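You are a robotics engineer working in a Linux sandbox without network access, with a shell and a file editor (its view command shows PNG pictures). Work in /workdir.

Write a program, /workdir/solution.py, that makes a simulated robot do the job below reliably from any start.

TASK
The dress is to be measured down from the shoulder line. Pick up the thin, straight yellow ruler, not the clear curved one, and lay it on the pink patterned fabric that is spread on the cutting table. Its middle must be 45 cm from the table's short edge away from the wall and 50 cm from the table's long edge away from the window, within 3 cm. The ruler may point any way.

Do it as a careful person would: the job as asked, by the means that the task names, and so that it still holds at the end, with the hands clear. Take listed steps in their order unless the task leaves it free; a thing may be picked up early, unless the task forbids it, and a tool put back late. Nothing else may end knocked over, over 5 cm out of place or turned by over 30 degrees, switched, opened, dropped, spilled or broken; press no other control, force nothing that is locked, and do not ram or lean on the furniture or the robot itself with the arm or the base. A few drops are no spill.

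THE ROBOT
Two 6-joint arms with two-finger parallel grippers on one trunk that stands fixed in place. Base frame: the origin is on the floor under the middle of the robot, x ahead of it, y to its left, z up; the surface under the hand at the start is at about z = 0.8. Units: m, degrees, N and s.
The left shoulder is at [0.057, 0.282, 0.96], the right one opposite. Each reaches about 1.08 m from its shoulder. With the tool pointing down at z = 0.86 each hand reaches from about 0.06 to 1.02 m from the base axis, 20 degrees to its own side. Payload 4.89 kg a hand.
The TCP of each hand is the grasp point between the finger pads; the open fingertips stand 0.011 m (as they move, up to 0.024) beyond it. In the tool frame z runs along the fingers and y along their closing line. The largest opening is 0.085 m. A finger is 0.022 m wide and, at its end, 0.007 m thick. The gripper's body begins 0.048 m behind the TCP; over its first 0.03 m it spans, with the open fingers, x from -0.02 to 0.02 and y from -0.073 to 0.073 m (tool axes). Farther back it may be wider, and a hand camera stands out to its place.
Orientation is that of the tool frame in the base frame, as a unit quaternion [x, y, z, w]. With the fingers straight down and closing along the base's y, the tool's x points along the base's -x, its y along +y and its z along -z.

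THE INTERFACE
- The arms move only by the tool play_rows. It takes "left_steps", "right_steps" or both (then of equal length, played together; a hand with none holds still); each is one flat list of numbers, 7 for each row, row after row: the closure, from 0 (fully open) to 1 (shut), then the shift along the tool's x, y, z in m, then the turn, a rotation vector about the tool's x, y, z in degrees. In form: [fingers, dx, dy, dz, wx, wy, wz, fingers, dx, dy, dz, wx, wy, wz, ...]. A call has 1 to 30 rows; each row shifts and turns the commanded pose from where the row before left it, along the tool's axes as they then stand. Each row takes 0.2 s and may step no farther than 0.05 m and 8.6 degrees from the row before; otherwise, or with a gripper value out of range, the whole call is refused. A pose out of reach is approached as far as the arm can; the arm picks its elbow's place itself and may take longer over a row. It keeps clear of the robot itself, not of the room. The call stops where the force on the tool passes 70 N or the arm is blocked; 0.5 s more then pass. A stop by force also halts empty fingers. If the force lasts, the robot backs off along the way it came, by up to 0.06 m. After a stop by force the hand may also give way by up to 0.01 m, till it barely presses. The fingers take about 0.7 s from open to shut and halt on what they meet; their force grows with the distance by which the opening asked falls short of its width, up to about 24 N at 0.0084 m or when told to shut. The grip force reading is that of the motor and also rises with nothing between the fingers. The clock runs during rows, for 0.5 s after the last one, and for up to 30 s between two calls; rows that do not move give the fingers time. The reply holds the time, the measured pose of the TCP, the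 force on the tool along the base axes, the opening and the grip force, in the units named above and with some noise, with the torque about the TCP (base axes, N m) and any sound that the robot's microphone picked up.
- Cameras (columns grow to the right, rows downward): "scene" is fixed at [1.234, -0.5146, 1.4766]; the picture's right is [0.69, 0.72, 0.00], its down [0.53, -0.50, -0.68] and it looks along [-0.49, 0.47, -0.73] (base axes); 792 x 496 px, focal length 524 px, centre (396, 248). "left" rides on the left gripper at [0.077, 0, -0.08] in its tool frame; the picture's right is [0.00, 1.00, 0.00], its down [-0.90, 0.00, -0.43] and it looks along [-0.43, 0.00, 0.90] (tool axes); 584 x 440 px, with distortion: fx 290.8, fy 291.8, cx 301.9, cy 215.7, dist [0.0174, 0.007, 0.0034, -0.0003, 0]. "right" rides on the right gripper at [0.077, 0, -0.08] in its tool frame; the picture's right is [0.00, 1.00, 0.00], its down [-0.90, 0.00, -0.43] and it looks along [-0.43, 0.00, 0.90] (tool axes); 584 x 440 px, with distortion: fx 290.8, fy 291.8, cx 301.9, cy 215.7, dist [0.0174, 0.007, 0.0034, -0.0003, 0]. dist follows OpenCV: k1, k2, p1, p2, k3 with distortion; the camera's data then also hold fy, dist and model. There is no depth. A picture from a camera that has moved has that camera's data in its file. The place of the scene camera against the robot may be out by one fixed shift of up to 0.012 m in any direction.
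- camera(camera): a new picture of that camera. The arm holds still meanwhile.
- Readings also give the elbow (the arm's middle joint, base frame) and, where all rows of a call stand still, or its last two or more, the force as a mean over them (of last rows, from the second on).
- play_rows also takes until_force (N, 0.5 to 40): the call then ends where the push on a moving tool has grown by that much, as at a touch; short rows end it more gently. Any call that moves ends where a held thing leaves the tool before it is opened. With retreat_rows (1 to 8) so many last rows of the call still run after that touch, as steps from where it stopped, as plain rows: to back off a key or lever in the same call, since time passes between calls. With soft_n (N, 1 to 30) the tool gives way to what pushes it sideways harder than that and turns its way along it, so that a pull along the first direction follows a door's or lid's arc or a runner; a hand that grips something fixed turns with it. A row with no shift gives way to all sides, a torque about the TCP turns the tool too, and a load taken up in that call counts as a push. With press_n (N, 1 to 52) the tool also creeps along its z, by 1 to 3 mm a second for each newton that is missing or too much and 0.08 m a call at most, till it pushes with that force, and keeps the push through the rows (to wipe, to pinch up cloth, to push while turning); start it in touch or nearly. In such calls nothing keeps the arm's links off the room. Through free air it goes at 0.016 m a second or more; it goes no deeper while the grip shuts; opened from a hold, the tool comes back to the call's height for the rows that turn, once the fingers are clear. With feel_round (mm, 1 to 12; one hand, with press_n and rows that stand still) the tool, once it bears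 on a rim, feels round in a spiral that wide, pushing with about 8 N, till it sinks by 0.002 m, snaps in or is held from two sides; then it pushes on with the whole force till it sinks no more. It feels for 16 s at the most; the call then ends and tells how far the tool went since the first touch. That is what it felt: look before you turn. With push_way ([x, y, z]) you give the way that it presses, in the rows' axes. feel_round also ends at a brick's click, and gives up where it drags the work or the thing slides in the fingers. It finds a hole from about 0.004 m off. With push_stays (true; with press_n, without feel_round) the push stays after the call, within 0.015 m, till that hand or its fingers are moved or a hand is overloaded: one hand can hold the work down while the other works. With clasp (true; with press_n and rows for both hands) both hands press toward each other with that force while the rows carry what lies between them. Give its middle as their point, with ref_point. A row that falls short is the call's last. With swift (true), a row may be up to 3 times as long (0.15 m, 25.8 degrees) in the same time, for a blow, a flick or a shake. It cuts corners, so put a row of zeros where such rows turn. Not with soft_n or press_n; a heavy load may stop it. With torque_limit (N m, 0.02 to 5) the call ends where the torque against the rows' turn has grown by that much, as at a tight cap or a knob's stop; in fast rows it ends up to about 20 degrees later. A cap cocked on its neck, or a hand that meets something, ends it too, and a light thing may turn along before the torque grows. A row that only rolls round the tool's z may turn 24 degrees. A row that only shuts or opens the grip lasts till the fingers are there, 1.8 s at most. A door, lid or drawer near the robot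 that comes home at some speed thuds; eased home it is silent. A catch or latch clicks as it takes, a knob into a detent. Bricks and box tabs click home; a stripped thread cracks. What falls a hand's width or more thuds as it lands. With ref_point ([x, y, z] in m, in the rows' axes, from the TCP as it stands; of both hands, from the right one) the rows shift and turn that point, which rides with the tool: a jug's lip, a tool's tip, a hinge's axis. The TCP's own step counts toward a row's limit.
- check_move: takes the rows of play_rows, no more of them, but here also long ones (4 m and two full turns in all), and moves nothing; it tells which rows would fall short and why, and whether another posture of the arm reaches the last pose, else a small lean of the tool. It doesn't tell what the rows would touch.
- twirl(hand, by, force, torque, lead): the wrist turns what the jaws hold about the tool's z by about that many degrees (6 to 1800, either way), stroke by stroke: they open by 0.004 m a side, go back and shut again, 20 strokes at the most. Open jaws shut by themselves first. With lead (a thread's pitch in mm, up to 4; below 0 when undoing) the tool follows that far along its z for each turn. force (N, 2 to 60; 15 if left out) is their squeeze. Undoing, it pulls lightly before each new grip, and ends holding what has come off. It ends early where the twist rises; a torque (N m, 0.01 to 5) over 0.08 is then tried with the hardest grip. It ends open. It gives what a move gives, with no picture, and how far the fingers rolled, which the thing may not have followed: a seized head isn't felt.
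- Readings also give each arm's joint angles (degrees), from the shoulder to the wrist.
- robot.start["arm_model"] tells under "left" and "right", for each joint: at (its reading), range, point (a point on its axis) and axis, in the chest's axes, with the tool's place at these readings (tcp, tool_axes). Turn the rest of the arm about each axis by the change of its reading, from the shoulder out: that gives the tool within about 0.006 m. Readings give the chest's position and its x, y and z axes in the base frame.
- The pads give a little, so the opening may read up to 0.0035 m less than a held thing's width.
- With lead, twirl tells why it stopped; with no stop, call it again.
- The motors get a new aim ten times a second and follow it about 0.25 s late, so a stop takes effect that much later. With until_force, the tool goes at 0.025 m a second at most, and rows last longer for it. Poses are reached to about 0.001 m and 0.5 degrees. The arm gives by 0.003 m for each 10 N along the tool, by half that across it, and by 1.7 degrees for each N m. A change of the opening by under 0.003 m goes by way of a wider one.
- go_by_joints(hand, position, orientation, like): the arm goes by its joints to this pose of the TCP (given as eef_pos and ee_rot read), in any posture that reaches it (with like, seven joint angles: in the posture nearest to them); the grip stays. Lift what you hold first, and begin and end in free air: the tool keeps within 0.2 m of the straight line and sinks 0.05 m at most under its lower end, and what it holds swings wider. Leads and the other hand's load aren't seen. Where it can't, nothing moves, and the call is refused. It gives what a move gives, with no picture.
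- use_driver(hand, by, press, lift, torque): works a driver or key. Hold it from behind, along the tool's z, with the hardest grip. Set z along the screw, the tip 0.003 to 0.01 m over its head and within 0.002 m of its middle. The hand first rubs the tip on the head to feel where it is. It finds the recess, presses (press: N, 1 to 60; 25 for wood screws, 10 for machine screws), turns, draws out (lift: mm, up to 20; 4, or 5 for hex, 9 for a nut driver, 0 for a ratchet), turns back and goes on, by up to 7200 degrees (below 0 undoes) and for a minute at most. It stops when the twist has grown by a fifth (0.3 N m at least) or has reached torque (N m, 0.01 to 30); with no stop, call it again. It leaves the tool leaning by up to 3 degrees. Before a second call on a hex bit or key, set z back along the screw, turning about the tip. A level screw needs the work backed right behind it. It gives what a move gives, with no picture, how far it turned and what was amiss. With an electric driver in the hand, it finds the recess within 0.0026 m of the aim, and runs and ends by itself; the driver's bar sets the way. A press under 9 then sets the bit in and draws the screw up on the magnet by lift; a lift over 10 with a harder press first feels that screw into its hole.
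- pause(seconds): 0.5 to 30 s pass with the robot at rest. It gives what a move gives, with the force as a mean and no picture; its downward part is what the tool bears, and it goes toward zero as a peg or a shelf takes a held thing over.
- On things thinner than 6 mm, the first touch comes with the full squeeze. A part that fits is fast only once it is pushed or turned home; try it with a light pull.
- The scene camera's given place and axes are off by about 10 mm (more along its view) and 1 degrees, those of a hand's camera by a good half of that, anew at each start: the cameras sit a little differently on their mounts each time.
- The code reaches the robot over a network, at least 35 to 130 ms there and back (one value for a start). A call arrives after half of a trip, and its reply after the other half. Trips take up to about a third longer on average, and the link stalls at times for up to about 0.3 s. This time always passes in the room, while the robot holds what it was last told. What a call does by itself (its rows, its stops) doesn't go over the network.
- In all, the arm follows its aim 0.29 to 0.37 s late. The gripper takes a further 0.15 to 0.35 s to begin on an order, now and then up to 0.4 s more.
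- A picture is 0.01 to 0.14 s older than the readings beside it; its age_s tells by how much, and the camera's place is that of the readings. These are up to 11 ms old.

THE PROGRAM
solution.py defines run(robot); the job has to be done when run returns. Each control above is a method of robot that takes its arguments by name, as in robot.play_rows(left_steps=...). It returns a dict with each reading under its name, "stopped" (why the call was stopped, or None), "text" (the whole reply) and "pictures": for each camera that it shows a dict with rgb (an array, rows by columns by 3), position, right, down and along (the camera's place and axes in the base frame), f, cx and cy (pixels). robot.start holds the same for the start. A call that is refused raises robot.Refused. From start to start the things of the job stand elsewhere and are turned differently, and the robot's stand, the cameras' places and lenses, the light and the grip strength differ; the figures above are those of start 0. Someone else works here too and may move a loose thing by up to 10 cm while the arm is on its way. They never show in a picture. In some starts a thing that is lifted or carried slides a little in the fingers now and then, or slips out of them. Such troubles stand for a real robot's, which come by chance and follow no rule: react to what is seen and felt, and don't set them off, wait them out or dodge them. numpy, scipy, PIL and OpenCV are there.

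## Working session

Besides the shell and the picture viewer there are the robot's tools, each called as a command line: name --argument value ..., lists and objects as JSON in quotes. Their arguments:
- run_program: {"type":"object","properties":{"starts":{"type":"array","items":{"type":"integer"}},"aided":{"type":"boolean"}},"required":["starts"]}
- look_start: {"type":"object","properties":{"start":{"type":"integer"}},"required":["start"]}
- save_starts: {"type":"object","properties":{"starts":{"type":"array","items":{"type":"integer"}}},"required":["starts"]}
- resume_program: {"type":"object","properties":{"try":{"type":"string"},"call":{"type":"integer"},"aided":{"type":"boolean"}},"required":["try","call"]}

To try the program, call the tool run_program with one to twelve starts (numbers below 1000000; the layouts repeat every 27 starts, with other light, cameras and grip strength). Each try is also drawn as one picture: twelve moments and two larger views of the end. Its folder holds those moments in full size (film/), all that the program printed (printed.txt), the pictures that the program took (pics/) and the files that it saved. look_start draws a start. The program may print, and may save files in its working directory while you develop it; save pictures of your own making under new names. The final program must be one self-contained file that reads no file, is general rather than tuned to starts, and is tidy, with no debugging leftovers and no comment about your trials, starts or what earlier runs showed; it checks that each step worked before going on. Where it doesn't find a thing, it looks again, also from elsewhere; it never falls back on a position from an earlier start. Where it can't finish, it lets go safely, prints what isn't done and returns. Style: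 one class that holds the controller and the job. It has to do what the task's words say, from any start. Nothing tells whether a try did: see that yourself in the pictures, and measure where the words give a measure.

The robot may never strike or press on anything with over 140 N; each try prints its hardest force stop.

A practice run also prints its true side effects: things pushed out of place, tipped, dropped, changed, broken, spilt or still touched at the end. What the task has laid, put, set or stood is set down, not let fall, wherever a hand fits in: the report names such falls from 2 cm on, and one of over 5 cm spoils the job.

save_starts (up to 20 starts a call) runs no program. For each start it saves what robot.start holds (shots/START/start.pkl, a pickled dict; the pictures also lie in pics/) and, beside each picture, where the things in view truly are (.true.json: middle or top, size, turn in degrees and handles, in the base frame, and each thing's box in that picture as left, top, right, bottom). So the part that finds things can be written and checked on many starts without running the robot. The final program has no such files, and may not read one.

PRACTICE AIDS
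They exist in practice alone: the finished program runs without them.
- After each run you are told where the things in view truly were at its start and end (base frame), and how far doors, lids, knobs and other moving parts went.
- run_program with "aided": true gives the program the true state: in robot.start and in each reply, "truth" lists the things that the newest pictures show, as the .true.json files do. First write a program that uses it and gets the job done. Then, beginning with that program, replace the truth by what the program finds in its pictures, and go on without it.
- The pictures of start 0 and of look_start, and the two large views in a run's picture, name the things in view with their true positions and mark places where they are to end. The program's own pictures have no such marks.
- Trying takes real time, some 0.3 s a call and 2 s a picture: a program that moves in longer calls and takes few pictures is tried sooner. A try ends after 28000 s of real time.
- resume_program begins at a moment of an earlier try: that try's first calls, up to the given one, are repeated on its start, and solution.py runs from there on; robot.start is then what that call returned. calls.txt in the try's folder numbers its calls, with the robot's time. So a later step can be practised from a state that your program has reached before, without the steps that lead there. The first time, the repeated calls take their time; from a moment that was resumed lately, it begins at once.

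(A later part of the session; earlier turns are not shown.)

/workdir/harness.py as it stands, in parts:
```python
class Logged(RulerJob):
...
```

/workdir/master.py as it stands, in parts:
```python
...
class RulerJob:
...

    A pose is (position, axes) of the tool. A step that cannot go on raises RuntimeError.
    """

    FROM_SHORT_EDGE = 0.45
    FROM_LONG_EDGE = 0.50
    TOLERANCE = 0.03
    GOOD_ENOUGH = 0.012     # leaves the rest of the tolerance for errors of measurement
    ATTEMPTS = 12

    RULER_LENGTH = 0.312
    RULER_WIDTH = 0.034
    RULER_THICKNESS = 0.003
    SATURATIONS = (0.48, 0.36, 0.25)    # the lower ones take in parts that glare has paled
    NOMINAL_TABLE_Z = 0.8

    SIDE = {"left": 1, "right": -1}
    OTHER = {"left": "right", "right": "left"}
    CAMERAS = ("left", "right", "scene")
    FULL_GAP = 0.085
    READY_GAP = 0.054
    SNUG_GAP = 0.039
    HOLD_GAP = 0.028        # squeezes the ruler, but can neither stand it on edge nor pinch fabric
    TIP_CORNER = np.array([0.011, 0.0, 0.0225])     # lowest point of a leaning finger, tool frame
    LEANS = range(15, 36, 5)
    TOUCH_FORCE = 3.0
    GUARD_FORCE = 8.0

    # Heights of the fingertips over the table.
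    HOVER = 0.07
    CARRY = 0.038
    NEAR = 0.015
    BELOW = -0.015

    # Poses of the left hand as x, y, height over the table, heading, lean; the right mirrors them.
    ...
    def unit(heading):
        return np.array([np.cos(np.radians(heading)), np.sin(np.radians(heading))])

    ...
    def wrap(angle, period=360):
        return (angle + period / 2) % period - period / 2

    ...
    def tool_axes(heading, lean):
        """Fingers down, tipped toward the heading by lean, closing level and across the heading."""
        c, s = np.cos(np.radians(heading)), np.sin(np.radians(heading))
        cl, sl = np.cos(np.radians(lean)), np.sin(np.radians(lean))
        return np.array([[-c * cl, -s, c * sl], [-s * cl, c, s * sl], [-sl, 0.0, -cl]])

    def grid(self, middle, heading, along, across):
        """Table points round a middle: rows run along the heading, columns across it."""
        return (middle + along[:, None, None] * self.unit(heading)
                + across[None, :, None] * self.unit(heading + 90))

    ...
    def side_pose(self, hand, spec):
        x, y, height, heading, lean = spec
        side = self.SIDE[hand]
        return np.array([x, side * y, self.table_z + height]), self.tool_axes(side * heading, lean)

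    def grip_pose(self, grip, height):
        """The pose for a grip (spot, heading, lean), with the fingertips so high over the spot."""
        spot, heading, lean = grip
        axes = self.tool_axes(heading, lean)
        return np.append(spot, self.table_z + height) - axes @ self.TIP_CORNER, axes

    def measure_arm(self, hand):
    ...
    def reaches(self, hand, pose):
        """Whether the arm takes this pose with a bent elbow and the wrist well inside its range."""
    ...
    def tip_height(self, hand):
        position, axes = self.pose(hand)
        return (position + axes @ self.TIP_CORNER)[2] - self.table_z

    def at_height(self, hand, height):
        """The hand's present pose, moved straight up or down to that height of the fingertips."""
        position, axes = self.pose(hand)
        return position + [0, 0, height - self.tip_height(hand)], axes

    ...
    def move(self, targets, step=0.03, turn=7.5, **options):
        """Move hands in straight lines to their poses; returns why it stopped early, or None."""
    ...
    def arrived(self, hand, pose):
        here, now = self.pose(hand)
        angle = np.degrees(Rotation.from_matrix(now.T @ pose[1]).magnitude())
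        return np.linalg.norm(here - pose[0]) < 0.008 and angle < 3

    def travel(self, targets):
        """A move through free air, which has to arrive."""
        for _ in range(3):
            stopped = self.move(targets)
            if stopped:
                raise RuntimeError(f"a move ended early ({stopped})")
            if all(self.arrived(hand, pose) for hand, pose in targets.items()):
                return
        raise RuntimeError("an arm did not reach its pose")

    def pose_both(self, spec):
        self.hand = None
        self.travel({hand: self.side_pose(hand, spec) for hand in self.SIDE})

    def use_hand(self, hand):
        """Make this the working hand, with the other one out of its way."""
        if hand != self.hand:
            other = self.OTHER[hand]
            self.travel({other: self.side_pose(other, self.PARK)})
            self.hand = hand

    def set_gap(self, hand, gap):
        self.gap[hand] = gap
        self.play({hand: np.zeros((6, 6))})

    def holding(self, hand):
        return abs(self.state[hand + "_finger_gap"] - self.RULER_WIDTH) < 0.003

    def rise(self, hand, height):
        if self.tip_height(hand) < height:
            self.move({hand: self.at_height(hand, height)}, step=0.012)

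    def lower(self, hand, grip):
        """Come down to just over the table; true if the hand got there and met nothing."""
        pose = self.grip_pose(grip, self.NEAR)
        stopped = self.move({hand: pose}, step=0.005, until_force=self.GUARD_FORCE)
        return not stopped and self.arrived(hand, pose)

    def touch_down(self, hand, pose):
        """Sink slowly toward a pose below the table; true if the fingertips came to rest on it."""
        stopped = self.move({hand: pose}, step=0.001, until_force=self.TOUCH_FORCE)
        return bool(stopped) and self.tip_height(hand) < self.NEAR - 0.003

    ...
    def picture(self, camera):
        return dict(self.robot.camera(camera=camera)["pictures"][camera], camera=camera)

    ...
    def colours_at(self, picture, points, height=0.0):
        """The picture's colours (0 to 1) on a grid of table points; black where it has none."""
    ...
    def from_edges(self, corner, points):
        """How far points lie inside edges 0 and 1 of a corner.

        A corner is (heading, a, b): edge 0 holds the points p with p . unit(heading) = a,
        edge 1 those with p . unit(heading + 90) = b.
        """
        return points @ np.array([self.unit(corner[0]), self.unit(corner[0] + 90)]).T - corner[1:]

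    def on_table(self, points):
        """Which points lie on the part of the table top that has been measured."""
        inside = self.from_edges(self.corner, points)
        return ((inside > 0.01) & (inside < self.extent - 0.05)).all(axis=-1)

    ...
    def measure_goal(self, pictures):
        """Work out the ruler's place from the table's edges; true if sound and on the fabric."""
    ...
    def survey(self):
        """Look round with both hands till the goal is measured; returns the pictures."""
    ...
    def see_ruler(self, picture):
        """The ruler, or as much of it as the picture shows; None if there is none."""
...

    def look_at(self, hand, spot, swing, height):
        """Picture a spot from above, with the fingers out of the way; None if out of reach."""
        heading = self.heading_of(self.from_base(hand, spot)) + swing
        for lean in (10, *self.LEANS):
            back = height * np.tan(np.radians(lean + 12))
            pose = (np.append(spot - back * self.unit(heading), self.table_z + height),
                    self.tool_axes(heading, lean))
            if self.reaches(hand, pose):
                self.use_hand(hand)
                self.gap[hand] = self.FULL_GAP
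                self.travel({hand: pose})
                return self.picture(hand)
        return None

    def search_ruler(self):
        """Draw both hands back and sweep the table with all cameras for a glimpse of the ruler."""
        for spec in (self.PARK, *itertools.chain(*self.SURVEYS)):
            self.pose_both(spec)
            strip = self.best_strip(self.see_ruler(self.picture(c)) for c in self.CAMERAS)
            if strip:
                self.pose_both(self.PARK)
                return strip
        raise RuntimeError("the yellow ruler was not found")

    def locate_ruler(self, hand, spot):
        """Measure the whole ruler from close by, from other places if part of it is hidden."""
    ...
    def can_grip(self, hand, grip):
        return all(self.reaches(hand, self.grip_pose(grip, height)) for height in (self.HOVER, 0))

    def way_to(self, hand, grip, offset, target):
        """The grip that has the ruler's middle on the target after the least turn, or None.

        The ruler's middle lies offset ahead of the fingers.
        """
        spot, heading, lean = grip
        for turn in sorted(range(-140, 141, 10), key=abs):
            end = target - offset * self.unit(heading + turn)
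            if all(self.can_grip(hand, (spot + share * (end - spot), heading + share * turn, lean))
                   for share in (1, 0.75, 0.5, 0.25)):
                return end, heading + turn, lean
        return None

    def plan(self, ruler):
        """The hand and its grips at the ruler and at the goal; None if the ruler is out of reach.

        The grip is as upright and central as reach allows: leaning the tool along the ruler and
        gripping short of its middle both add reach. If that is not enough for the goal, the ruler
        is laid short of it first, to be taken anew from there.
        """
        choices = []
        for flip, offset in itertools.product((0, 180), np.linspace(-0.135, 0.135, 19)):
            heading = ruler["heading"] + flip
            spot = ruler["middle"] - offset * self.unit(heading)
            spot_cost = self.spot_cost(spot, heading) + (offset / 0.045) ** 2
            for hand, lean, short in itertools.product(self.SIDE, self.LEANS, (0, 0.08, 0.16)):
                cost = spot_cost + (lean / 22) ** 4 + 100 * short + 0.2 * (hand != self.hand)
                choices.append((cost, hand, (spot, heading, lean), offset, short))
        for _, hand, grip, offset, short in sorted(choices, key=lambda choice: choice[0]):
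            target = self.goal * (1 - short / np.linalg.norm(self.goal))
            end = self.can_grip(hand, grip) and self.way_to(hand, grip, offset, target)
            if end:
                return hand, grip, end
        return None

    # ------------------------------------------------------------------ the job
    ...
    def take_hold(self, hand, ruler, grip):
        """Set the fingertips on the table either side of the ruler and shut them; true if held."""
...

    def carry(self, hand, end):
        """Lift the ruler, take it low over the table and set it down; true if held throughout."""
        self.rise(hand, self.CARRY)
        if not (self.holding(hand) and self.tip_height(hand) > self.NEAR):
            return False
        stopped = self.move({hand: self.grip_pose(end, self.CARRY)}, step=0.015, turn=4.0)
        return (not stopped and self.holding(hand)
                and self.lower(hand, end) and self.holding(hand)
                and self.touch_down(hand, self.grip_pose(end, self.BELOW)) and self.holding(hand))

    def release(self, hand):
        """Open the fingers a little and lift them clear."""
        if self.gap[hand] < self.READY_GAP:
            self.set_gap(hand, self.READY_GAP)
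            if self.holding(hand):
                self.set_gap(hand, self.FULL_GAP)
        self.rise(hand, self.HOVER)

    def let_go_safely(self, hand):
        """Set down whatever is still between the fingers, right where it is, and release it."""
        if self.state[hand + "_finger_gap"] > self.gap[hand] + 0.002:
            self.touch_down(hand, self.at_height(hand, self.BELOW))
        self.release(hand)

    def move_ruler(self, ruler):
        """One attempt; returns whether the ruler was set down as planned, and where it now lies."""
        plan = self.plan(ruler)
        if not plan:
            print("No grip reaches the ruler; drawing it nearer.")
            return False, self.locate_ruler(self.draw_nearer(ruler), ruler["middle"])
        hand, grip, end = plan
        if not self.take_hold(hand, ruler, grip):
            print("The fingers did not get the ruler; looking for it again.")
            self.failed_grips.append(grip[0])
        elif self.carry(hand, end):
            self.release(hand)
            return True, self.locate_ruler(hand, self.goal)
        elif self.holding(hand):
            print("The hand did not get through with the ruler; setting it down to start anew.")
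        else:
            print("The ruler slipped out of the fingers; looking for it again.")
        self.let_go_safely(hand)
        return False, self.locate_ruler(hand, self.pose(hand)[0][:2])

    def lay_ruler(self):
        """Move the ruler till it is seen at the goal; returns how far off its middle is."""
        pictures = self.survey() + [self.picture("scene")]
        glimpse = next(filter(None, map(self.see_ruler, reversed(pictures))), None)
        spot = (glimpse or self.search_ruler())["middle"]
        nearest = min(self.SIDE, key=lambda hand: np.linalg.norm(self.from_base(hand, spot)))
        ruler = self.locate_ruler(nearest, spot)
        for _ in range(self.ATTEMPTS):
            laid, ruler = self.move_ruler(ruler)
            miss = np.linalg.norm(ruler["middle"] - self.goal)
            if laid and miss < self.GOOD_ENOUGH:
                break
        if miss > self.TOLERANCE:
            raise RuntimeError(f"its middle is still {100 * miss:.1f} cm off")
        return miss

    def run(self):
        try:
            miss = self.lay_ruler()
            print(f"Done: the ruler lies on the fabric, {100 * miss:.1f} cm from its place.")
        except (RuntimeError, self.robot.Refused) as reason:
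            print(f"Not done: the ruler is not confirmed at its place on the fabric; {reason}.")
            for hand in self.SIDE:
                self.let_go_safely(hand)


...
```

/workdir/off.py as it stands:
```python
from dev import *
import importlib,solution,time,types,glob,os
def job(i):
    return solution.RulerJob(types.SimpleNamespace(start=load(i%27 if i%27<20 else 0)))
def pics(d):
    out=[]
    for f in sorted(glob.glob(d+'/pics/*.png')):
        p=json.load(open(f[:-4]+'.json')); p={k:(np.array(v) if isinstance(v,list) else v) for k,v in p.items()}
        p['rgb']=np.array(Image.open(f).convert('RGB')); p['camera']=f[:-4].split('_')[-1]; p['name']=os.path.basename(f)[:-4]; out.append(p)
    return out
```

```bash
cd /workdir; python3 - <<'E'
s=open('master.py').read()
def rep(a,b):
    global s
    assert s.count(a)==1,(s.count(a),a)
    s=s.replace(a,b)
rep("""    ATTEMPTS = 12
""","""    ATTEMPTS = 32
    TURNING_ATTEMPTS = 24   # after so many, a ruler that is still face down is laid as it is
""")
rep("""    NOMINAL_TABLE_Z = 0.8
""","""    SCALE_CONTRAST = 0.05
    NOMINAL_TABLE_Z = 0.8
""")
rep("""    TOUCH_FORCE = 3.0
""","""    GIVE_ROLL, TAKE_ROLL, LAY_ROLL = 40, 50, -20    # for turning the ruler over
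    TOUCH_FORCE = 3.0
""")
rep('''    def grip_pose(self, grip, height):
        """The pose for a grip (spot, heading, lean), with the fingertips so high over the spot."""
        spot, heading, lean = grip
        axes = self.tool_axes(heading, lean)
        return np.append(spot, self.table_z + height) - axes @ self.TIP_CORNER, axes
''','''    def grip_pose(self, grip, height, roll=0.0, back=0.0):
        """The pose for a grip (spot, heading, lean), with the fingertips so high over the spot.

        The tool can also be rolled about the heading and drawn back along its fingers.
        """
        spot, heading, lean = grip
        rolled = Rotation.from_rotvec(roll * np.append(self.unit(heading), 0), degrees=True)
        axes = rolled.as_matrix() @ self.tool_axes(heading, lean)
        tip = np.append(spot, self.table_z + height) - back * axes[:, 2]
        return tip - axes @ self.TIP_CORNER, axes
''')
rep('''    def travel(self, targets):''','''    def go(self, hand, pose, **options):
        """Move one hand; true if it got there and nothing stopped it."""
        return not self.move({hand: pose}, **options) and self.arrived(hand, pose)

    def travel(self, targets):''')
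rep('''    def rise(self, hand, height):''','''    def pinching(self, hand):
        """Whether anything keeps the fingers wider apart than they were told to be."""
        return self.state[hand + "_finger_gap"] > self.gap[hand] + self.RULER_THICKNESS / 2

    def rise(self, hand, height):''')
rep('''        pose = self.grip_pose(grip, self.NEAR)
        stopped = self.move({hand: pose}, step=0.005, until_force=self.GUARD_FORCE)
        return not stopped and self.arrived(hand, pose)
''','''        pose = self.grip_pose(grip, self.NEAR)
        return self.go(hand, pose, step=0.005, until_force=self.GUARD_FORCE)
''')
rep('''    def look_at(self, hand, spot, swing, height):''','''    def shows_scale(self, picture, strip):
        """Whether the printed face is up: its figures make a darker band along the ruler."""
        along, across = np.arange(-0.13, 0.13, 0.001), np.linspace(-0.012, 0.012, 49)
        points = self.grid(strip["middle"], strip["heading"], along, across)
        light = self.colours_at(picture, points, self.RULER_THICKNESS)[..., :2].mean(axis=2) + 1e-3
        profile = np.median(light / light.mean(axis=1, keepdims=True), axis=0)
        rims = np.maximum.accumulate(profile), np.maximum.accumulate(profile[::-1])[::-1]
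        return (np.minimum(*rims) - profile).max() > self.SCALE_CONTRAST

    def look_at(self, hand, spot, swing, height):''')
rep('''                    return strip
                strip = strip or''','''                    return dict(strip, face_up=self.shows_scale(picture, strip))
                strip = strip or''')
rep('''    def way_to(self, hand, grip, offset, target):
        """The grip that has the ruler's middle on the target after the least turn, or None.

        The ruler's middle lies offset ahead of the fingers.
        """
        spot, heading, lean = grip
        for turn in sorted(range(-140, 141, 10), key=abs):
''','''    def way_to(self, hand, grip, offset, target, turns):
        """The grip that has the ruler's middle on the target after the least of the turns, or None.

        The ruler's middle lies offset ahead of the fingers.
        """
        spot, heading, lean = grip
        for turn in sorted(turns, key=abs):
''')
rep('''    def plan(self, ruler):
        """The hand and its grips at the ruler and at the goal; None if the ruler is out of reach.

        The grip is as upright and central as reach allows: leaning the tool along the ruler and
        gripping short of its middle both add reach. If that is not enough for the goal, the ruler
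''','''    def plan(self, ruler, place, turns):
        """The hand and its grips at the ruler and at the place; None if the ruler is out of reach.

        The grip is as upright and central as reach allows: leaning the tool along the ruler and
        gripping short of its middle both add reach. If that is not enough for the place, the ruler
''')
rep('''            target = self.goal * (1 - short / np.linalg.norm(self.goal))
            end = self.can_grip(hand, grip) and self.way_to(hand, grip, offset, target)
            if end:
                return hand, grip, end
        return None
''','''            target = place * (1 - short / np.linalg.norm(place))
            end = self.can_grip(hand, grip) and self.way_to(hand, grip, offset, target, turns)
            if end:
                return hand, grip, end
        return None

    def turning_grips(self, middle, heading):
        """The right and the left hand's grip for turning the ruler over; None if out of reach."""
        heading = 90 + self.wrap(heading - 90, 180)
        give = middle - 0.04 * self.unit(heading), heading, self.LEANS[0]
        take = middle + 0.06 * self.unit(heading), heading + 180, 0
        reached = all(self.reaches(hand, self.grip_pose(grip, self.HOVER, roll))
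                      for hand, grip, roll in (("right", give, self.GIVE_ROLL),
                                               ("left", take, self.TAKE_ROLL),
                                               ("left", take, self.LAY_ROLL)))
        return (give, take) if reached else None

    def turning_place(self):
        """The place farthest from the table's edges where both hands have reach to spare."""
        places = self.grid(np.zeros(2), 0, np.arange(0.55, 0.9, 0.01), np.array([-0.1, -0.05]))
        places = [place for place in places.reshape(-1, 2)
                  if self.turning_grips(place + [0.03, 0], 90)
                  and self.on_table(place + [[-0.08, -0.16], [-0.08, 0.16]]).all()]
        return max(places, key=lambda p: self.from_edges(self.corner, p).min(), default=None)
''')
rep('''    def carry(self, hand, end):
        """Lift the ruler, take it low over the table and set it down; true if held throughout."""
        self.rise(hand, self.CARRY)
        if not (self.holding(hand) and self.tip_height(hand) > self.NEAR):
            return False
        stopped = self.move({hand: self.grip_pose(end, self.CARRY)}, step=0.015, turn=4.0)
        return (not stopped and self.holding(hand)
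                and self.lower(hand, end) and self.holding(hand)
''','''    def lift_to(self, hand, pose):
        """Lift the ruler and take it to a pose; true if it got there and is still held."""
        self.rise(hand, self.CARRY)
        return (self.holding(hand) and self.tip_height(hand) > self.NEAR
                and not self.move({hand: pose}, step=0.015, turn=4.0) and self.holding(hand))

    def carry(self, hand, end):
        """Lift the ruler, take it low over the table and set it down; true if held throughout."""
        return (self.lift_to(hand, self.grip_pose(end, self.CARRY))
                and self.lower(hand, end) and self.holding(hand)
''')
rep('''        if self.state[hand + "_finger_gap"] > self.gap[hand] + 0.002:
''','''        if self.pinching(hand):
''')
rep('''    def move_ruler(self, ruler):
        """One attempt; returns whether the ruler was set down as planned, and where it now lies."""
        plan = self.plan(ruler)
''','''    def move_ruler(self, ruler, place, turns=range(-140, 141, 10)):
        """One attempt; returns whether the ruler was set down as planned, and how it now lies."""
        plan = self.plan(ruler, place, turns)
''')
rep("return True, self.locate_ruler(hand, self.goal)","return True, self.locate_ruler(hand, place)")
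rep('''    def lay_ruler(self):''','''    def hand_over(self, ruler, give, take):
        """The right hand tilts the ruler and the left pinches its faces; true if the left has it."""
        if not self.take_hold("right", ruler, give):
            return False
        if self.lift_to("right", self.grip_pose(give, self.CARRY, self.GIVE_ROLL)):
            before, around = (self.grip_pose(take, self.CARRY, self.TAKE_ROLL, back)
                              for back in (0.08, 0.003))
            self.hand, self.gap["left"] = None, self.HOLD_GAP
            if (self.go("left", before) and self.holding("right")
                    and self.go("left", around, step=0.005, until_force=self.GUARD_FORCE)
                    and self.holding("right")):
                self.set_gap("left", 0.0)
                if self.pinching("left"):
                    return True
            self.move({"left": before})
            self.use_hand("right")
        self.move({"right": self.grip_pose(give, self.CARRY)}, turn=4.0)
        return False

    def turn_over(self, ruler, give, take):
        """Roll the ruler past upright from hand to hand, stand it down and let it sink flat."""
        if not self.hand_over(ruler, give, take):
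            self.let_go_safely("right")
            return
        self.release("right")
        self.move({"right": self.side_pose("right", self.PARK)})
        self.use_hand("left")
        self.move({"left": self.grip_pose(take, self.CARRY, self.LAY_ROLL)}, turn=4.0)
        if self.pinching("left"):
            self.touch_down("left", self.at_height("left", 0.0))
        self.set_gap("left", self.FULL_GAP)
        self.rise("left", self.HOVER)

    def turn_face_up(self, ruler):
        """One attempt to lay the ruler across between the hands or, once there, to turn it over."""
        place = self.turning_place()
        turn = self.wrap(90 - ruler["heading"], 180)
        grips = self.turning_grips(ruler["middle"], ruler["heading"])
        if not grips or abs(turn) > 10 or np.linalg.norm(ruler["middle"] - place) > 0.05:
            print("The ruler lies face down; taking it to where both hands can turn it over.")
            return self.move_ruler(ruler, place, (turn, self.wrap(turn + 180)))[1]
        print("Turning the ruler over.")
        self.turn_over(ruler, *grips)
        return self.locate_ruler(self.hand, ruler["middle"])

    def lay_ruler(self):''')
rep('''        for _ in range(self.ATTEMPTS):
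            laid, ruler = self.move_ruler(ruler)
            miss = np.linalg.norm(ruler["middle"] - self.goal)
            if laid and miss < self.GOOD_ENOUGH:
                break
        if miss > self.TOLERANCE:
            raise RuntimeError(f"its middle is still {100 * miss:.1f} cm off")
''','''        can_turn = self.turning_place() is not None
        for attempt in range(self.ATTEMPTS):
            if not ruler["face_up"] and can_turn and attempt < self.TURNING_ATTEMPTS:
                laid, ruler = False, self.turn_face_up(ruler)
            else:
                laid, ruler = self.move_ruler(ruler, self.goal)
            miss = np.linalg.norm(ruler["middle"] - self.goal)
            if laid and miss < self.GOOD_ENOUGH:
                break
        if miss > self.TOLERANCE:
            raise RuntimeError(f"its middle is still {100 * miss:.1f} cm off")
        if not ruler["face_up"]:
            raise RuntimeError("it is at its place but lies face down")
''')
rep('''"Not done: the ruler is not confirmed at its place on the fabric; {reason}."''','''"Not done: the ruler is not confirmed to lie as asked; {reason}."''')
open('master.py','w').write(s)
E
awk 'length>100' master.py; cp master.py solution.py; python3 - <<'E'
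from off import *
for d in ('runs/008_start17','runs/004_start5','runs/004_start11','runs/004_start1','runs/004_start3'):
    j=job(int(d.split('start')[1])); j.measure_goal(pics(d)[:13]); p=j.turning_place(); print(d,p, p is not None and j.from_edges(j.corner,p))
E
```

```text
        """The right hand tilts the ruler and the left pinches its faces; true if the left has it."""
runs/008_start17 [ 0.68 -0.05] [0.55706584 0.20124732]
runs/004_start5 None False
runs/004_start11 [ 0.68 -0.05] [0.32440149 0.21531725]
runs/004_start1 [ 0.68 -0.05] [0.32312043 0.2671063 ]
runs/004_start3 [ 0.68 -0.05] [0.45666677 0.19958682]
```

```bash
cd /workdir; python3 - <<'E'
s=open('master.py').read()
s=s.replace("self.on_table(place + [[-0.08, -0.16], [-0.08, 0.16]]).all()","self.on_table(place + ends).all()")
s=s.replace("""        places = [place for place in places.reshape(-1, 2)
""","""        ends = np.outer([-0.5, 0.5], [0, self.RULER_LENGTH])
        places = [place for place in places.reshape(-1, 2)
""")
s=s.replace("The right hand tilts the ruler and the left pinches its faces; true if the left has it.","The right hand tilts the ruler, the left pinches its faces; true if the left has it.")
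open('master.py','w').write(s)
E
cat > exp7.py <<'E'


def run(robot):
    j = Logged(robot); j.survey()
    ruler = j.locate_ruler("right", (j.see_ruler(j.picture("scene")) or j.search_ruler())["middle"])
    for k in range(4):
        ruler = j.turn_face_up(ruler)
        print(j.state["time"], ruler, [(x["centre"], x["tilt"]) for x in j.state["truth"] if x["name"] == "ruler"])
        if not ruler["face_up"]: break
E
cat master.py harness.py exp7.py > solution.py
```

```text
(no output)
```

run_program --starts '[34]' --aided true

```text
start 34: the program ran to its end; ended at 115 s after 60 calls; force stops 0; side effects: straight ruler tipped; picture: runs/011_start34/film.png
truly, at the start (base frame, m): ruler middle [0.757, 0.078, 0.801], turned -45.0 degrees; curved ruler middle [0.643, 0.326, 0.801], turned -52.0 degrees; clothes brush middle [0.378, 0.103, 0.816], turned -33.0 degrees
truly, at the end (base frame, m): ruler middle [0.687, -0.05, 0.801], turned -90.0 degrees; cutting table top [1.143, 0.037, 0.8], turned -45.0 degrees; clothes brush middle [0.378, 0.103, 0.816], turned -33.0 degrees; curved ruler middle [0.643, 0.326, 0.801], turned -52.0 degrees
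The ruler lies face down; taking it to where both hands can turn it over.
58.4 {'middle': array([ 0.68084838, -0.05140769]), 'length': np.float64(0.3120000000000003), 'heading': np.float64(89.2836698321796), 'face_up': np.True_} [([0.68, -0.051, 0.801], 0)]
Turning the ruler over.
115.0 {'middle': array([ 0.68734679, -0.04872489]), 'length': np.float64(0.3120000000000003), 'heading': np.float64(90.20804462786786), 'face_up': np.False_} [([0.687, -0.05, 0.801], 180)]
```

View /workdir/runs/011_start34/film.png

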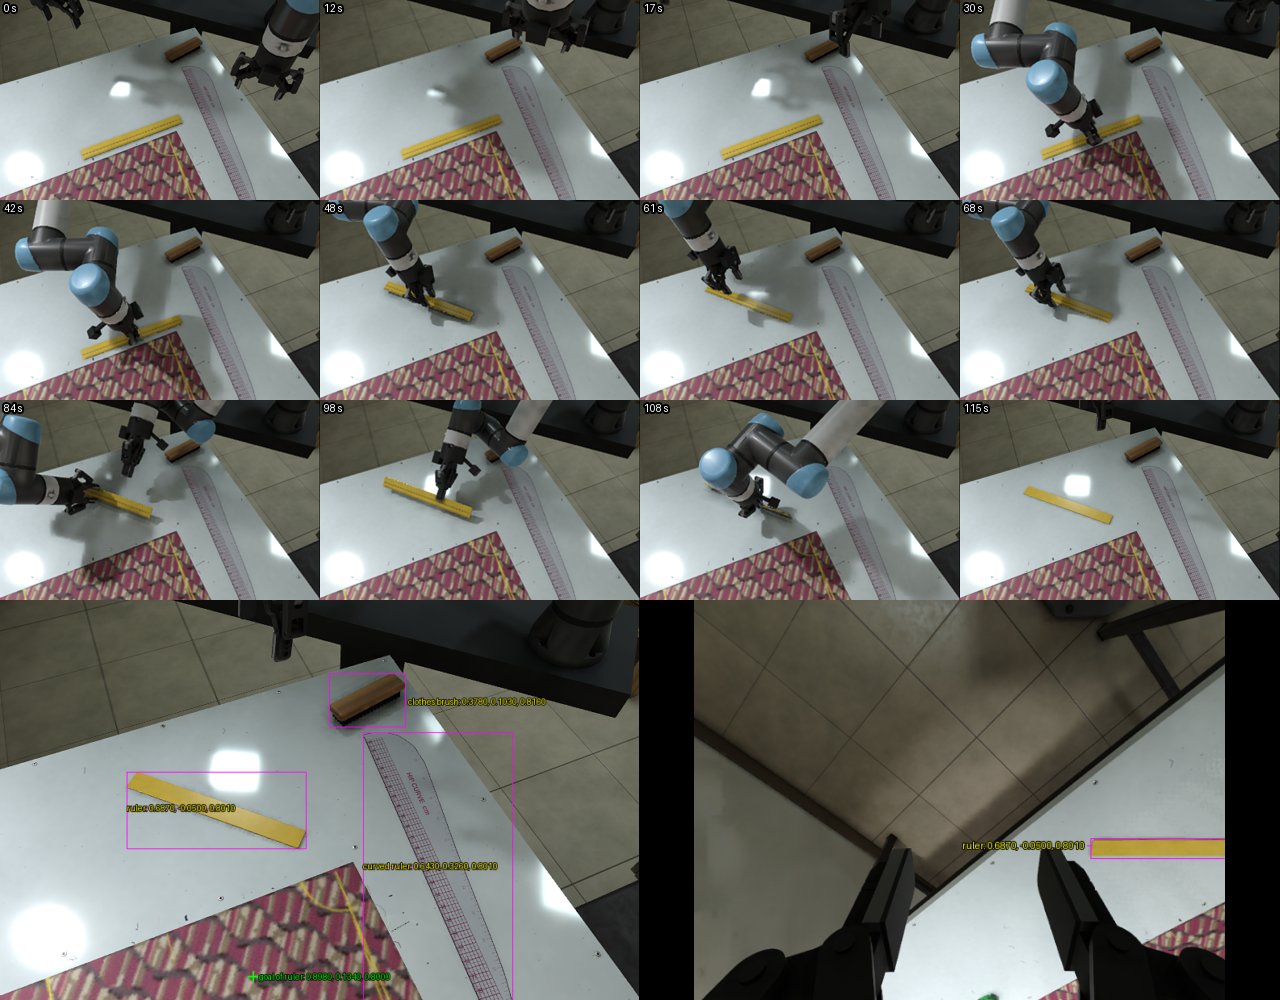

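```bash
cd /workdir; awk '$1>70' runs/011_start34/log.txt | cut -c1-200
```

```text
71.8 right 6 [0.6802, -0.0877, 0.8255] tip 0.8009 roll -0.3 F [-0.2, -0.2, -0.4] gap 0.039 0.0 elb 91.8  
73.3 right 18 [0.6804, -0.0875, 0.8248] tip 0.8002 roll -0.3 F [0.2, 0.2, 0.1] gap 0.039 0.5 elb 91.8 stopped in row 5 (right hand): the force on the tool changed by as much as  
76.1 right 6 [0.6804, -0.0876, 0.8253] tip 0.8007 roll -0.3 F [-1.1, 0.4, 2.6] gap 0.0341 37.4 elb 91.7  
77.6 right 4 [0.6794, -0.0879, 0.8607] tip 0.8361 roll -0.3 F [0.0, 0.6, -0.1] gap 0.0341 37.0 elb 90.6  
80.4 right 11 [0.6963, -0.0861, 0.8548] tip 0.8360 roll 36.9 F [-0.5, 0.0, 0.6] gap 0.0341 37.6 elb 46.0  
84.5 left 17 [0.6029, -0.0019, 0.9028] tip 0.8883 roll 43.8 F [-0.5, -0.7, 0.2] gap 0.0285 0.0 elb 110.8  
88.3 left 16 [0.6624, -0.0017, 0.8535] tip 0.8391 roll 44.0 F [0.8, -1.0, -0.3] gap 0.0285 0.0 elb 103.6  
90.8 left 6 [0.6624, -0.0017, 0.8535] tip 0.8391 roll 44.0 F [0.0, -0.3, 0.6] gap 0.003 33.8 elb 103.5  
93.2 right 6 [0.6963, -0.0861, 0.8551] tip 0.8362 roll 36.7 F [-0.1, 0.9, 0.2] gap 0.0535 0.0 elb 46.1  
94.5 right 3 [0.6969, -0.086, 0.8885] tip 0.8696 roll 36.7 F [-0.5, 0.2, 0.7] gap 0.0535 0.1 elb 43.6  
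98.3 right 16 [0.4804, -0.4209, 1.1189] tip 1.0964 roll 0.1 F [1.0, 0.2, -0.2] gap 0.0535 0.1 elb 104.5  
99.2 right 1 [0.4803, -0.4198, 1.119] tip 1.0966 roll -0.1 F [0.2, 0.6, -0.2] gap 0.0535 0.1 elb 104.5  
103.4 left 18 [0.6889, -0.0024, 0.8585] tip 0.8374 roll -19.4 F [0.4, -0.4, -0.7] gap 0.003 34.1 elb 50.4  
108.2 left 30 [0.6891, -0.0028, 0.8412] tip 0.8200 roll -19.4 F [0.5, 0.0, -0.4] gap 0.003 33.6 elb 51.7 stopped in row 21 (left hand): the force on the tool changed by as much as  
111.1 left 6 [0.6891, -0.0028, 0.8411] tip 0.8199 roll -19.4 F [0.1, 0.1, 0.1] gap 0.0852 0.2 elb 51.7  
112.7 left 5 [0.6888, -0.0025, 0.8899] tip 0.8687 roll -19.4 F [-0.3, 0.0, -0.3] gap 0.0852 0.1 elb 48.1  
115.0 left 8 [0.5861, 0.0222, 1.098] tip 1.0739 roll -0.2 F [-0.2, 0.5, -0.1] gap 0.0852 0.0 elb 81.4  
115.0 truth [([0.687, -0.05, 0.801], -90.0, 180)]
115.0 see left [ 0.6873 -0.0487] 90.2 0.312
```

```bash
cd /workdir; cat > exp8.py <<'E'


class T(Logged):
    def locate_ruler(self, *a):
        r = super().locate_ruler(*a)
        print("   ", self.state["time"], r["middle"].round(3), "%.0f" % r["heading"], r["face_up"], [(x["centre"], x["tilt"]) for x in self.state["truth"] if x["name"] == "ruler"])
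        return r
    def survey(j):
        super().survey(); rng = np.random.default_rng()
        ruler = j.locate_ruler("right", (j.see_ruler(j.picture("scene")) or j.search_ruler())["middle"])
        home = ruler["middle"]
        for k in range(16):
            ruler = j.turn_face_up(ruler)
            if not ruler["face_up"]: break
        t = rng.uniform(-70, 70)
        j.move_ruler(ruler, home + rng.random() * (j.goal - home), (t, t + 30, t - 30))
        j.pose_both(j.PARK); print("SET UP")
        return []

def run(robot):
    T(robot).run()
E
cat master.py harness.py exp8.py > solution.py
```

```text
(no output)
```

run_program --starts '[17,46,5,1,12,11,3,16]' --aided true

```text
start 17: the program ran to its end; ended at 980 s after 657 calls; force stops 0; side effects: straight ruler tipped; picture: runs/012_start17/film.png
truly, at the start (base frame, m): ruler middle [0.849, -0.049, 0.801], turned -90.0 degrees; cutting table top [1.085, -0.182, 0.8], turned -90.0 degrees; clothes brush middle [0.59, 0.405, 0.816], turned -78.0 degrees
truly, at the end (base frame, m): ruler middle [0.681, -0.05, 0.817], turned -90.0 degrees; cutting table top [1.085, -0.182, 0.8], turned -90.0 degrees
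gers did not get the ruler; looking for it again.
    602.2 [ 0.69  -0.053] 90 True [([0.681, -0.05, 0.817], 90)]
The fingers did not get the ruler; looking for it again.
    619.0 [ 0.69  -0.052] 90 True [([0.681, -0.05, 0.817], 90)]
The fingers did not get the ruler; looking for it again.
    649.0 [ 0.691 -0.052] 90 True [([0.681, -0.05, 0.817], 90)]
The fingers did not get the ruler; looking for it again.
    663.1 [ 0.69  -0.052] 90 True [([0.681, -0.05, 0.817], 90)]
The fingers did not get the ruler; looking for it again.
    692.8 [ 0.69  -0.053] 90 True [([0.681, -0.05, 0.817], 90)]
The fingers did not get the ruler; looking for it again.
    706.7 [ 0.69  -0.052] 90 True [([0.681, -0.05, 0.817], 90)]
The fingers did not get the ruler; looking for it again.
    721.1 [ 0.69  -0.052] 90 True [([0.681, -0.05, 0.817], 90)]
The fingers did not get the ruler; looking for it again.
    735.2 [ 0.691 -0.052] 90 True [([0.681, -0.05, 0.817], 90)]
The fingers did not get the ruler; looking for it again.
    753.0 [ 0.691 -0.053] 89 True [([0.681, -0.05, 0.817], 90)]
The fingers did not get the ruler; looking for it again.
    768.5 [ 0.691 -0.052] 90 True [([0.681, -0.05, 0.817], 90)]
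The fingers did not get the ruler; looking for it again.
    801.0 [ 0.69  -0.052] 90 True [([0.681, -0.05, 0.817], 90)]
The fingers did not get the ruler; looking for it again.
    816.0 [ 0.69  -0.052] 90 True [([0.681, -0.05, 0.817], 90)]
The fingers did not get the ruler; looking for it again.
    845.6 [ 0.69  -0.052] 90 True [([0.681, -0.05, 0.817], 90)]
The fingers did not get the ruler; looking for it again.
    859.7 [ 0.69  -0.053] 90 True [([0.681, -0.05, 0.817], 90)]
The fingers did not get the ruler; looking for it again.
    874.1 [ 0.69  -0.052] 90 True [([0.681, -0.05, 0.817], 90)]
The fingers did not get the ruler; looking for it again.
    888.5 [ 0.691 -0.052] 90 True [([0.681, -0.05, 0.817], 90)]
The fingers did not get the ruler; looking for it again.
    905.2 [ 0.69  -0.052] 90 True [([0.681, -0.05, 0.817], 90)]
The fingers did not get the ruler; looking for it again.
    919.8 [ 0.69  -0.053] 90 True [([0.681, -0.05, 0.817], 90)]
The fingers did not get the ruler; looking for it again.
    949.6 [ 0.69  -0.052] 90 True [([0.681, -0.05, 0.817], 90)]
The fingers did not get the ruler; looking for it again.
    979.8 [ 0.69  -0.052] 90 True [([0.681, -0.05, 0.817], 90)]
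Not done: the ruler is not confirmed to lie as asked; its middle is still 30.9 cm off.

start 46: the program ran to its end; ended at 273 s after 135 calls; force stops 0; side effects: none; picture: runs/012_start46/film.png
truly, at the start (base frame, m): ruler middle [0.675, 0.028, 0.801], turned -45.0 degrees; curved ruler middle [0.732, 0.415, 0.801], turned -52.0 degrees; clothes brush middle [0.378, 0.103, 0.816], turned -33.0 degrees
truly, at the end (base frame, m): ruler middle [0.9, 0.132, 0.803], turned -118.0 degrees; cutting table top [1.143, 0.037, 0.8], turned -45.0 degrees; curved ruler middle [0.732, 0.415, 0.801], turned -52.0 degrees
    24.4 [0.675 0.029] 135 True [([0.675, 0.028, 0.801], 0)]
The ruler lies face down; taking it to where both hands can turn it over.
    59.8 [ 0.681 -0.05 ] 90 True [([0.68, -0.051, 0.801], 0)]
Turning the ruler over.
    85.8 [ 0.681 -0.053] 90 True [([0.681, -0.054, 0.801], 0)]
Turning the ruler over.
    142.2 [ 0.684 -0.054] 90 False [([0.686, -0.055, 0.801], 180)]
The ruler slipped out of the fingers; looking for it again.
    170.0 [ 0.683 -0.055] 91 False [([0.685, -0.056, 0.801], 180)]
SET UP
    177.7 [ 0.686 -0.055] 91 False [([0.685, -0.056, 0.801], 180)]
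Turning the ruler over.
    235.2 [ 0.69  -0.056] 92 True [([0.691, -0.057, 0.801], 0)]
    273.0 [0.898 0.131] 62 True [([0.9, 0.132, 0.803], 0)]
Done: the ruler lies on the fabric, 0.2 cm from its place.

start 5: the program ran to its end; ended at 379 s after 172 calls; force stops 0; side effects: none; picture: runs/012_start5/film.png
truly, at the start (base frame, m): ruler middle [0.786, 0.042, 0.801], turned -45.0 degrees; clothes brush middle [0.449, 0.103, 0.816], turned -33.0 degrees; curved ruler middle [0.808, 0.42, 0.801], turned -52.0 degrees
truly, at the end (base frame, m): ruler middle [0.967, 0.134, 0.803], turned -170.0 degrees; cutting table top [1.214, 0.037, 0.8], turned -45.0 degrees; curved ruler middle [0.808, 0.42, 0.801], turned -52.0 degrees
    24.9 [0.785 0.043] 135 True [([0.786, 0.042, 0.801], 0)]
The ruler lies face down; taking it to where both hands can turn it over.
    62.3 [ 0.679 -0.05 ] 90 True [([0.68, -0.05, 0.801], 0)]
Turning the ruler over.
    121.0 [ 0.684 -0.047] 91 False [([0.684, -0.049, 0.801], 180)]
    160.0 [0.893 0.097] 60 False [([0.893, 0.095, 0.803], 180)]
SET UP
    169.6 [0.893 0.097] 60 False [([0.893, 0.095, 0.803], 180)]
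The ruler lies face down; taking it to where both hands can turn it over.
The ruler slipped out of the fingers; looking for it again.
    210.4 [0.828 0.052] 71 False [([0.829, 0.055, 0.802], 180)]
The ruler lies face down; taking it to where both hands can turn it over.
The ruler slipped out of the fingers; looking for it again.
    238.5 [0.827 0.051] 71 False [([0.829, 0.056, 0.802], 180)]
The ruler lies face down; taking it to where both hands can turn it over.
    276.9 [ 0.68  -0.044] 90 False [([0.681, -0.046, 0.801], 180)]
Turning the ruler over.
    339.7 [ 0.683 -0.04 ] 90 True [([0.683, -0.042, 0.801], 0)]
    378.7 [0.966 0.135] -170 True [([0.967, 0.134, 0.803], 0)]
Done: the ruler lies on the fabric, 0.3 cm from its place.

start 1: the program ran to its end; ended at 302 s after 141 calls; force stops 0; side effects: none; picture: runs/012_start1/film.png
truly, at the start (base frame, m): ruler middle [0.966, -0.245, 0.801], turned -45.0 degrees; cutting table top [1.179, -0.069, 0.8], turned -45.0 degrees; curved ruler middle [0.704, 0.245, 0.801], turned -52.0 degrees; clothes brush middle [0.414, -0.004, 0.816], turned -33.0 degrees
truly, at the end (base frame, m): ruler middle [0.934, 0.026, 0.803], turned 162.0 degrees; cutting table top [1.179, -0.069, 0.8], turned -45.0 degrees; curved ruler middle [0.704, 0.245, 0.801], turned -52.0 degrees
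    24.6 [ 0.966 -0.245] 135 True [([0.966, -0.245, 0.801], 0)]
The ruler lies face down; taking it to where both hands can turn it over.
    63.0 [ 0.68  -0.049] 90 True [([0.681, -0.049, 0.801], 0)]
Turning the ruler over.
    119.8 [ 0.688 -0.049] 91 False [([0.687, -0.047, 0.801], 180)]
    160.7 [ 0.95  -0.098] -156 False [([0.95, -0.099, 0.803], 180)]
SET UP
    170.0 [ 0.951 -0.098] -156 False [([0.95, -0.099, 0.803], 180)]
The ruler lies face down; taking it to where both hands can turn it over.
    206.1 [ 0.68  -0.051] 91 False []
Turning the ruler over.
    262.4 [ 0.687 -0.052] 92 True [([0.686, -0.051, 0.801], 0)]
    302.0 [0.936 0.025] 162 True [([0.934, 0.026, 0.803], 0)]
Done: the ruler lies on the fabric, 0.2 cm from its place.

start 12: the program ran to its end; ended at 394 s after 192 calls; force stops 0; side effects: none; picture: runs/012_start12/film.png
truly, at the start (base frame, m): ruler middle [0.912, -0.212, 0.801], turned -45.0 degrees; clothes brush middle [0.414, 0.067, 0.816], turned -33.0 degrees; curved ruler middle [0.766, 0.378, 0.801], turned -52.0 degrees
truly, at the end (base frame, m): ruler middle [0.934, 0.099, 0.803], turned 26.0 degrees; cutting table top [1.179, 0.002, 0.8], turned -45.0 degrees; curved ruler middle [0.766, 0.378, 0.801], turned -52.0 degrees
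    27.8 [ 0.912 -0.212] 135 True [([0.912, -0.212, 0.801], 0)]
The ruler lies face down; taking it to where both hands can turn it over.
    66.5 [ 0.68  -0.048] 90 True [([0.68, -0.049, 0.801], 0)]
Turning the ruler over.
    122.7 [ 0.685 -0.048] 91 False [([0.685, -0.048, 0.801], 180)]
    162.9 [0.933 0.062] -148 False [([0.933, 0.062, 0.803], 180)]
SET UP
    172.2 [0.934 0.061] -148 False [([0.933, 0.062, 0.803], 180)]
The ruler lies face down; taking it to where both hands can turn it over.
    211.2 [ 0.681 -0.051] 90 False []
Turning the ruler over.
    273.8 [ 0.689 -0.051] 91 True [([0.688, -0.051, 0.801], 0)]
The ruler slipped out of the fingers; looking for it again.
    304.0 [ 0.742 -0.016] 71 True [([0.741, -0.015, 0.802], 0)]
The ruler slipped out of the fingers; looking for it again.
    331.7 [ 0.744 -0.015] 71 True [([0.743, -0.015, 0.802], 0)]
The ruler slipped out of the fingers; looking for it again.
    360.6 [0.859 0.04 ] -143 True [([0.858, 0.041, 0.803], 0)]
    394.2 [0.935 0.097] -154 True [([0.934, 0.099, 0.803], 0)]
Done: the ruler lies on the fabric, 0.1 cm from its place.

start 11: the program ran to its end; ended at 363 s after 176 calls; force stops 0; side effects: none; picture: runs/012_start11/film.png
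truly, at the start (base frame, m): ruler middle [0.998, -0.186, 0.801], turned -45.0 degrees; cutting table top [1.214, -0.033, 0.8], turned -45.0 degrees; clothes brush middle [0.449, 0.032, 0.816], turned -33.0 degrees; curved ruler middle [0.741, 0.283, 0.801], turned -52.0 degrees
truly, at the end (base frame, m): ruler middle [0.972, 0.062, 0.803], turned 174.0 degrees; cutting table top [1.214, -0.033, 0.8], turned -45.0 degrees; curved ruler middle [0.741, 0.283, 0.801], turned -52.0 degrees
    23.2 [ 0.999 -0.186] 135 True [([0.998, -0.186, 0.801], 0)]
The ruler lies face down; taking it to where both hands can turn it over.
The fingers did not get the ruler; looking for it again.
    33.5 [ 0.919 -0.156] 133 True [([0.918, -0.156, 0.801], 0)]
The ruler lies face down; taking it to where both hands can turn it over.
The ruler slipped out of the fingers; looking for it again.
    61.5 [ 0.897 -0.147] 129 True [([0.896, -0.147, 0.801], 0)]
The ruler lies face down; taking it to where both hands can turn it over.
The ruler slipped out of the fingers; looking for it again.
    90.1 [ 0.843 -0.124] 119 True [([0.843, -0.124, 0.801], 0)]
The ruler lies face down; taking it to where both hands can turn it over.
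    124.8 [ 0.681 -0.048] 90 True [([0.68, -0.048, 0.801], 0)]
Turning the ruler over.
    182.0 [ 0.687 -0.051] 91 False [([0.687, -0.05, 0.801], 180)]
    222.4 [0.974 0.036] -156 False [([0.974, 0.037, 0.803], 180)]
SET UP
    232.2 [0.973 0.034] -156 False [([0.974, 0.037, 0.803], 180)]
The ruler lies face down; taking it to where both hands can turn it over.
The ruler slipped out of the fingers; looking for it again.
    268.2 [ 0.721 -0.04 ] 82 False [([0.72, -0.04, 0.801], 180)]
Turning the ruler over.
    325.5 [ 0.724 -0.043] 84 True [([0.724, -0.042, 0.801], 0)]
    363.0 [0.972 0.061] 174 True [([0.972, 0.062, 0.803], 0)]
Done: the ruler lies on the fabric, 0.1 cm from its place.

start 3: the program ran to its end; ended at 477 s after 230 calls; force stops 0; side effects: none; picture: runs/012_start3/film.png
truly, at the start (base frame, m): ruler middle [0.817, 0.033, 0.801], turned -90.0 degrees; cutting table top [1.085, -0.282, 0.8], turned -90.0 degrees; clothes brush middle [0.59, 0.305, 0.816], turned -78.0 degrees
truly, at the end (base frame, m): ruler middle [0.981, -0.044, 0.803], turned -149.0 degrees; cutting table top [1.085, -0.282, 0.8], turned -90.0 degrees; clothes brush middle [0.59, 0.305, 0.816], turned -78.0 degrees
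    25.3 [0.817 0.034] 90 True [([0.817, 0.033, 0.801], 0)]
The ruler lies face down; taking it to where both hands can turn it over.
The ruler slipped out of the fingers; looking for it again.
    55.0 [ 0.728 -0.02 ] 91 True [([0.728, -0.02, 0.801], 0)]
The ruler lies face down; taking it to where both hands can turn it over.
The ruler slipped out of the fingers; looking for it again.
    82.9 [ 0.727 -0.02 ] 91 True [([0.726, -0.02, 0.801], 0)]
The ruler lies face down; taking it to where both hands can turn it over.
The ruler slipped out of the fingers; looking for it again.
    111.4 [ 0.716 -0.025] 92 True [([0.716, -0.025, 0.801], 0)]
The ruler lies face down; taking it to where both hands can turn it over.
The ruler slipped out of the fingers; looking for it again.
    138.9 [ 0.716 -0.026] 92 True [([0.716, -0.026, 0.801], 0)]
The ruler lies face down; taking it to where both hands can turn it over.
    172.7 [ 0.68 -0.05] 90 True [([0.679, -0.05, 0.801], 0)]
Turning the ruler over.
    204.7 [ 0.668 -0.055] 92 True [([0.668, -0.056, 0.801], 0)]
Turning the ruler over.
    258.7 [ 0.678 -0.06 ] 92 False [([0.678, -0.059, 0.801], 180)]
    300.4 [ 0.938 -0.02 ] 53 False [([0.936, -0.021, 0.803], 180)]
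SET UP
    310.3 [ 0.938 -0.019] 53 False [([0.936, -0.021, 0.803], 180)]
The ruler lies face down; taking it to where both hands can turn it over.
    347.5 [ 0.68  -0.056] 90 False []
Turning the ruler over.
    405.5 [ 0.685 -0.059] 90 True [([0.685, -0.058, 0.801], 0)]
The ruler slipped out of the fingers; looking for it again.
    440.0 [ 0.77  -0.051] 71 True [([0.77, -0.052, 0.801], 0)]
    476.5 [ 0.981 -0.044] -149 True [([0.981, -0.044, 0.803], 0)]
Done: the ruler lies on the fabric, 0.1 cm from its place.

start 16: the program ran to its end; ended at 609 s after 314 calls; force stops 0; side effects: none; picture: runs/012_start16/film.png
truly, at the start (base frame, m): ruler middle [0.964, -0.263, 0.801], turned -45.0 degrees; cutting table top [1.179, 0.002, 0.8], turned -45.0 degrees; curved ruler middle [0.693, 0.305, 0.801], turned -52.0 degrees; clothes brush middle [0.414, 0.067, 0.816], turned -33.0 degrees
truly, at the end (base frame, m): ruler middle [0.934, 0.099, 0.803], turned -59.0 degrees; cutting table top [1.179, 0.002, 0.8], turned -45.0 degrees; curved ruler middle [0.693, 0.305, 0.801], turned -52.0 degrees
    23.1 [ 0.965 -0.262] 135 True [([0.964, -0.263, 0.801], 0)]
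The ruler lies face down; taking it to where both hands can turn it over.
The ruler slipped out of the fingers; looking for it again.
    52.9 [ 0.839 -0.166] 115 True [([0.84, -0.167, 0.801], 0)]
The ruler lies face down; taking it to where both hands can turn it over.
The ruler slipped out of the fingers; looking for it again.
    81.1 [ 0.767 -0.112] 102 True [([0.767, -0.113, 0.801], 0)]
The ruler lies face down; taking it to where both hands can turn it over.
The ruler slipped out of the fingers; looking for it again.
    107.0 [ 0.766 -0.11 ] 102 True [([0.767, -0.112, 0.801], 0)]
The ruler lies face down; taking it to where both hands can turn it over.
The ruler slipped out of the fingers; looking for it again.
    133.0 [ 0.763 -0.112] 100 True [([0.763, -0.113, 0.801], 0)]
The ruler lies face down; taking it to where both hands can turn it over.
    167.2 [ 0.68  -0.049] 90 True [([0.68, -0.05, 0.801], 0)]
Turning the ruler over.
    222.3 [ 0.687 -0.047] 91 False [([0.686, -0.048, 0.801], 180)]
    262.3 [ 0.955 -0.157] 46 False [([0.954, -0.159, 0.802], 180)]
SET UP
    271.0 [ 0.956 -0.157] 46 False [([0.954, -0.159, 0.802], 180)]
The ruler lies face down; taking it to where both hands can turn it over.
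The ruler slipped out of the fingers; looking for it again.
    295.7 [ 0.955 -0.156] 47 False [([0.954, -0.158, 0.802], 180)]
The ruler lies face down; taking it to where both hands can turn it over.
The ruler slipped out of the fingers; looking for it again.
    322.0 [ 0.866 -0.12 ] 59 False [([0.865, -0.122, 0.802], 180)]
The ruler lies face down; taking it to where both hands can turn it over.
    356.5 [ 0.682 -0.051] 90 False []
Turning the ruler over.
    383.1 [ 0.684 -0.054] 90 False [([0.684, -0.055, 0.801], 180)]
Turning the ruler over.
    431.9 [ 0.694 -0.055] 91 False [([0.693, -0.055, 0.801], 180)]
Turning the ruler over.
    465.3 [ 0.687 -0.057] 95 False [([0.687, -0.058, 0.801], 180)]
Turning the ruler over.
    491.2 [ 0.687 -0.058] 95 False [([0.687, -0.059, 0.801], 180)]
Turning the ruler over.
    547.6 [ 0.693 -0.055] 96 True [([0.692, -0.055, 0.801], 0)]
The ruler slipped out of the fingers; looking for it again.
    574.6 [ 0.778 -0.004] 101 True [([0.777, -0.004, 0.802], 0)]
    608.5 [0.936 0.099] 121 True [([0.934, 0.099, 0.803], 0)]
Done: the ruler lies on the fabric, 0.2 cm from its place.
```

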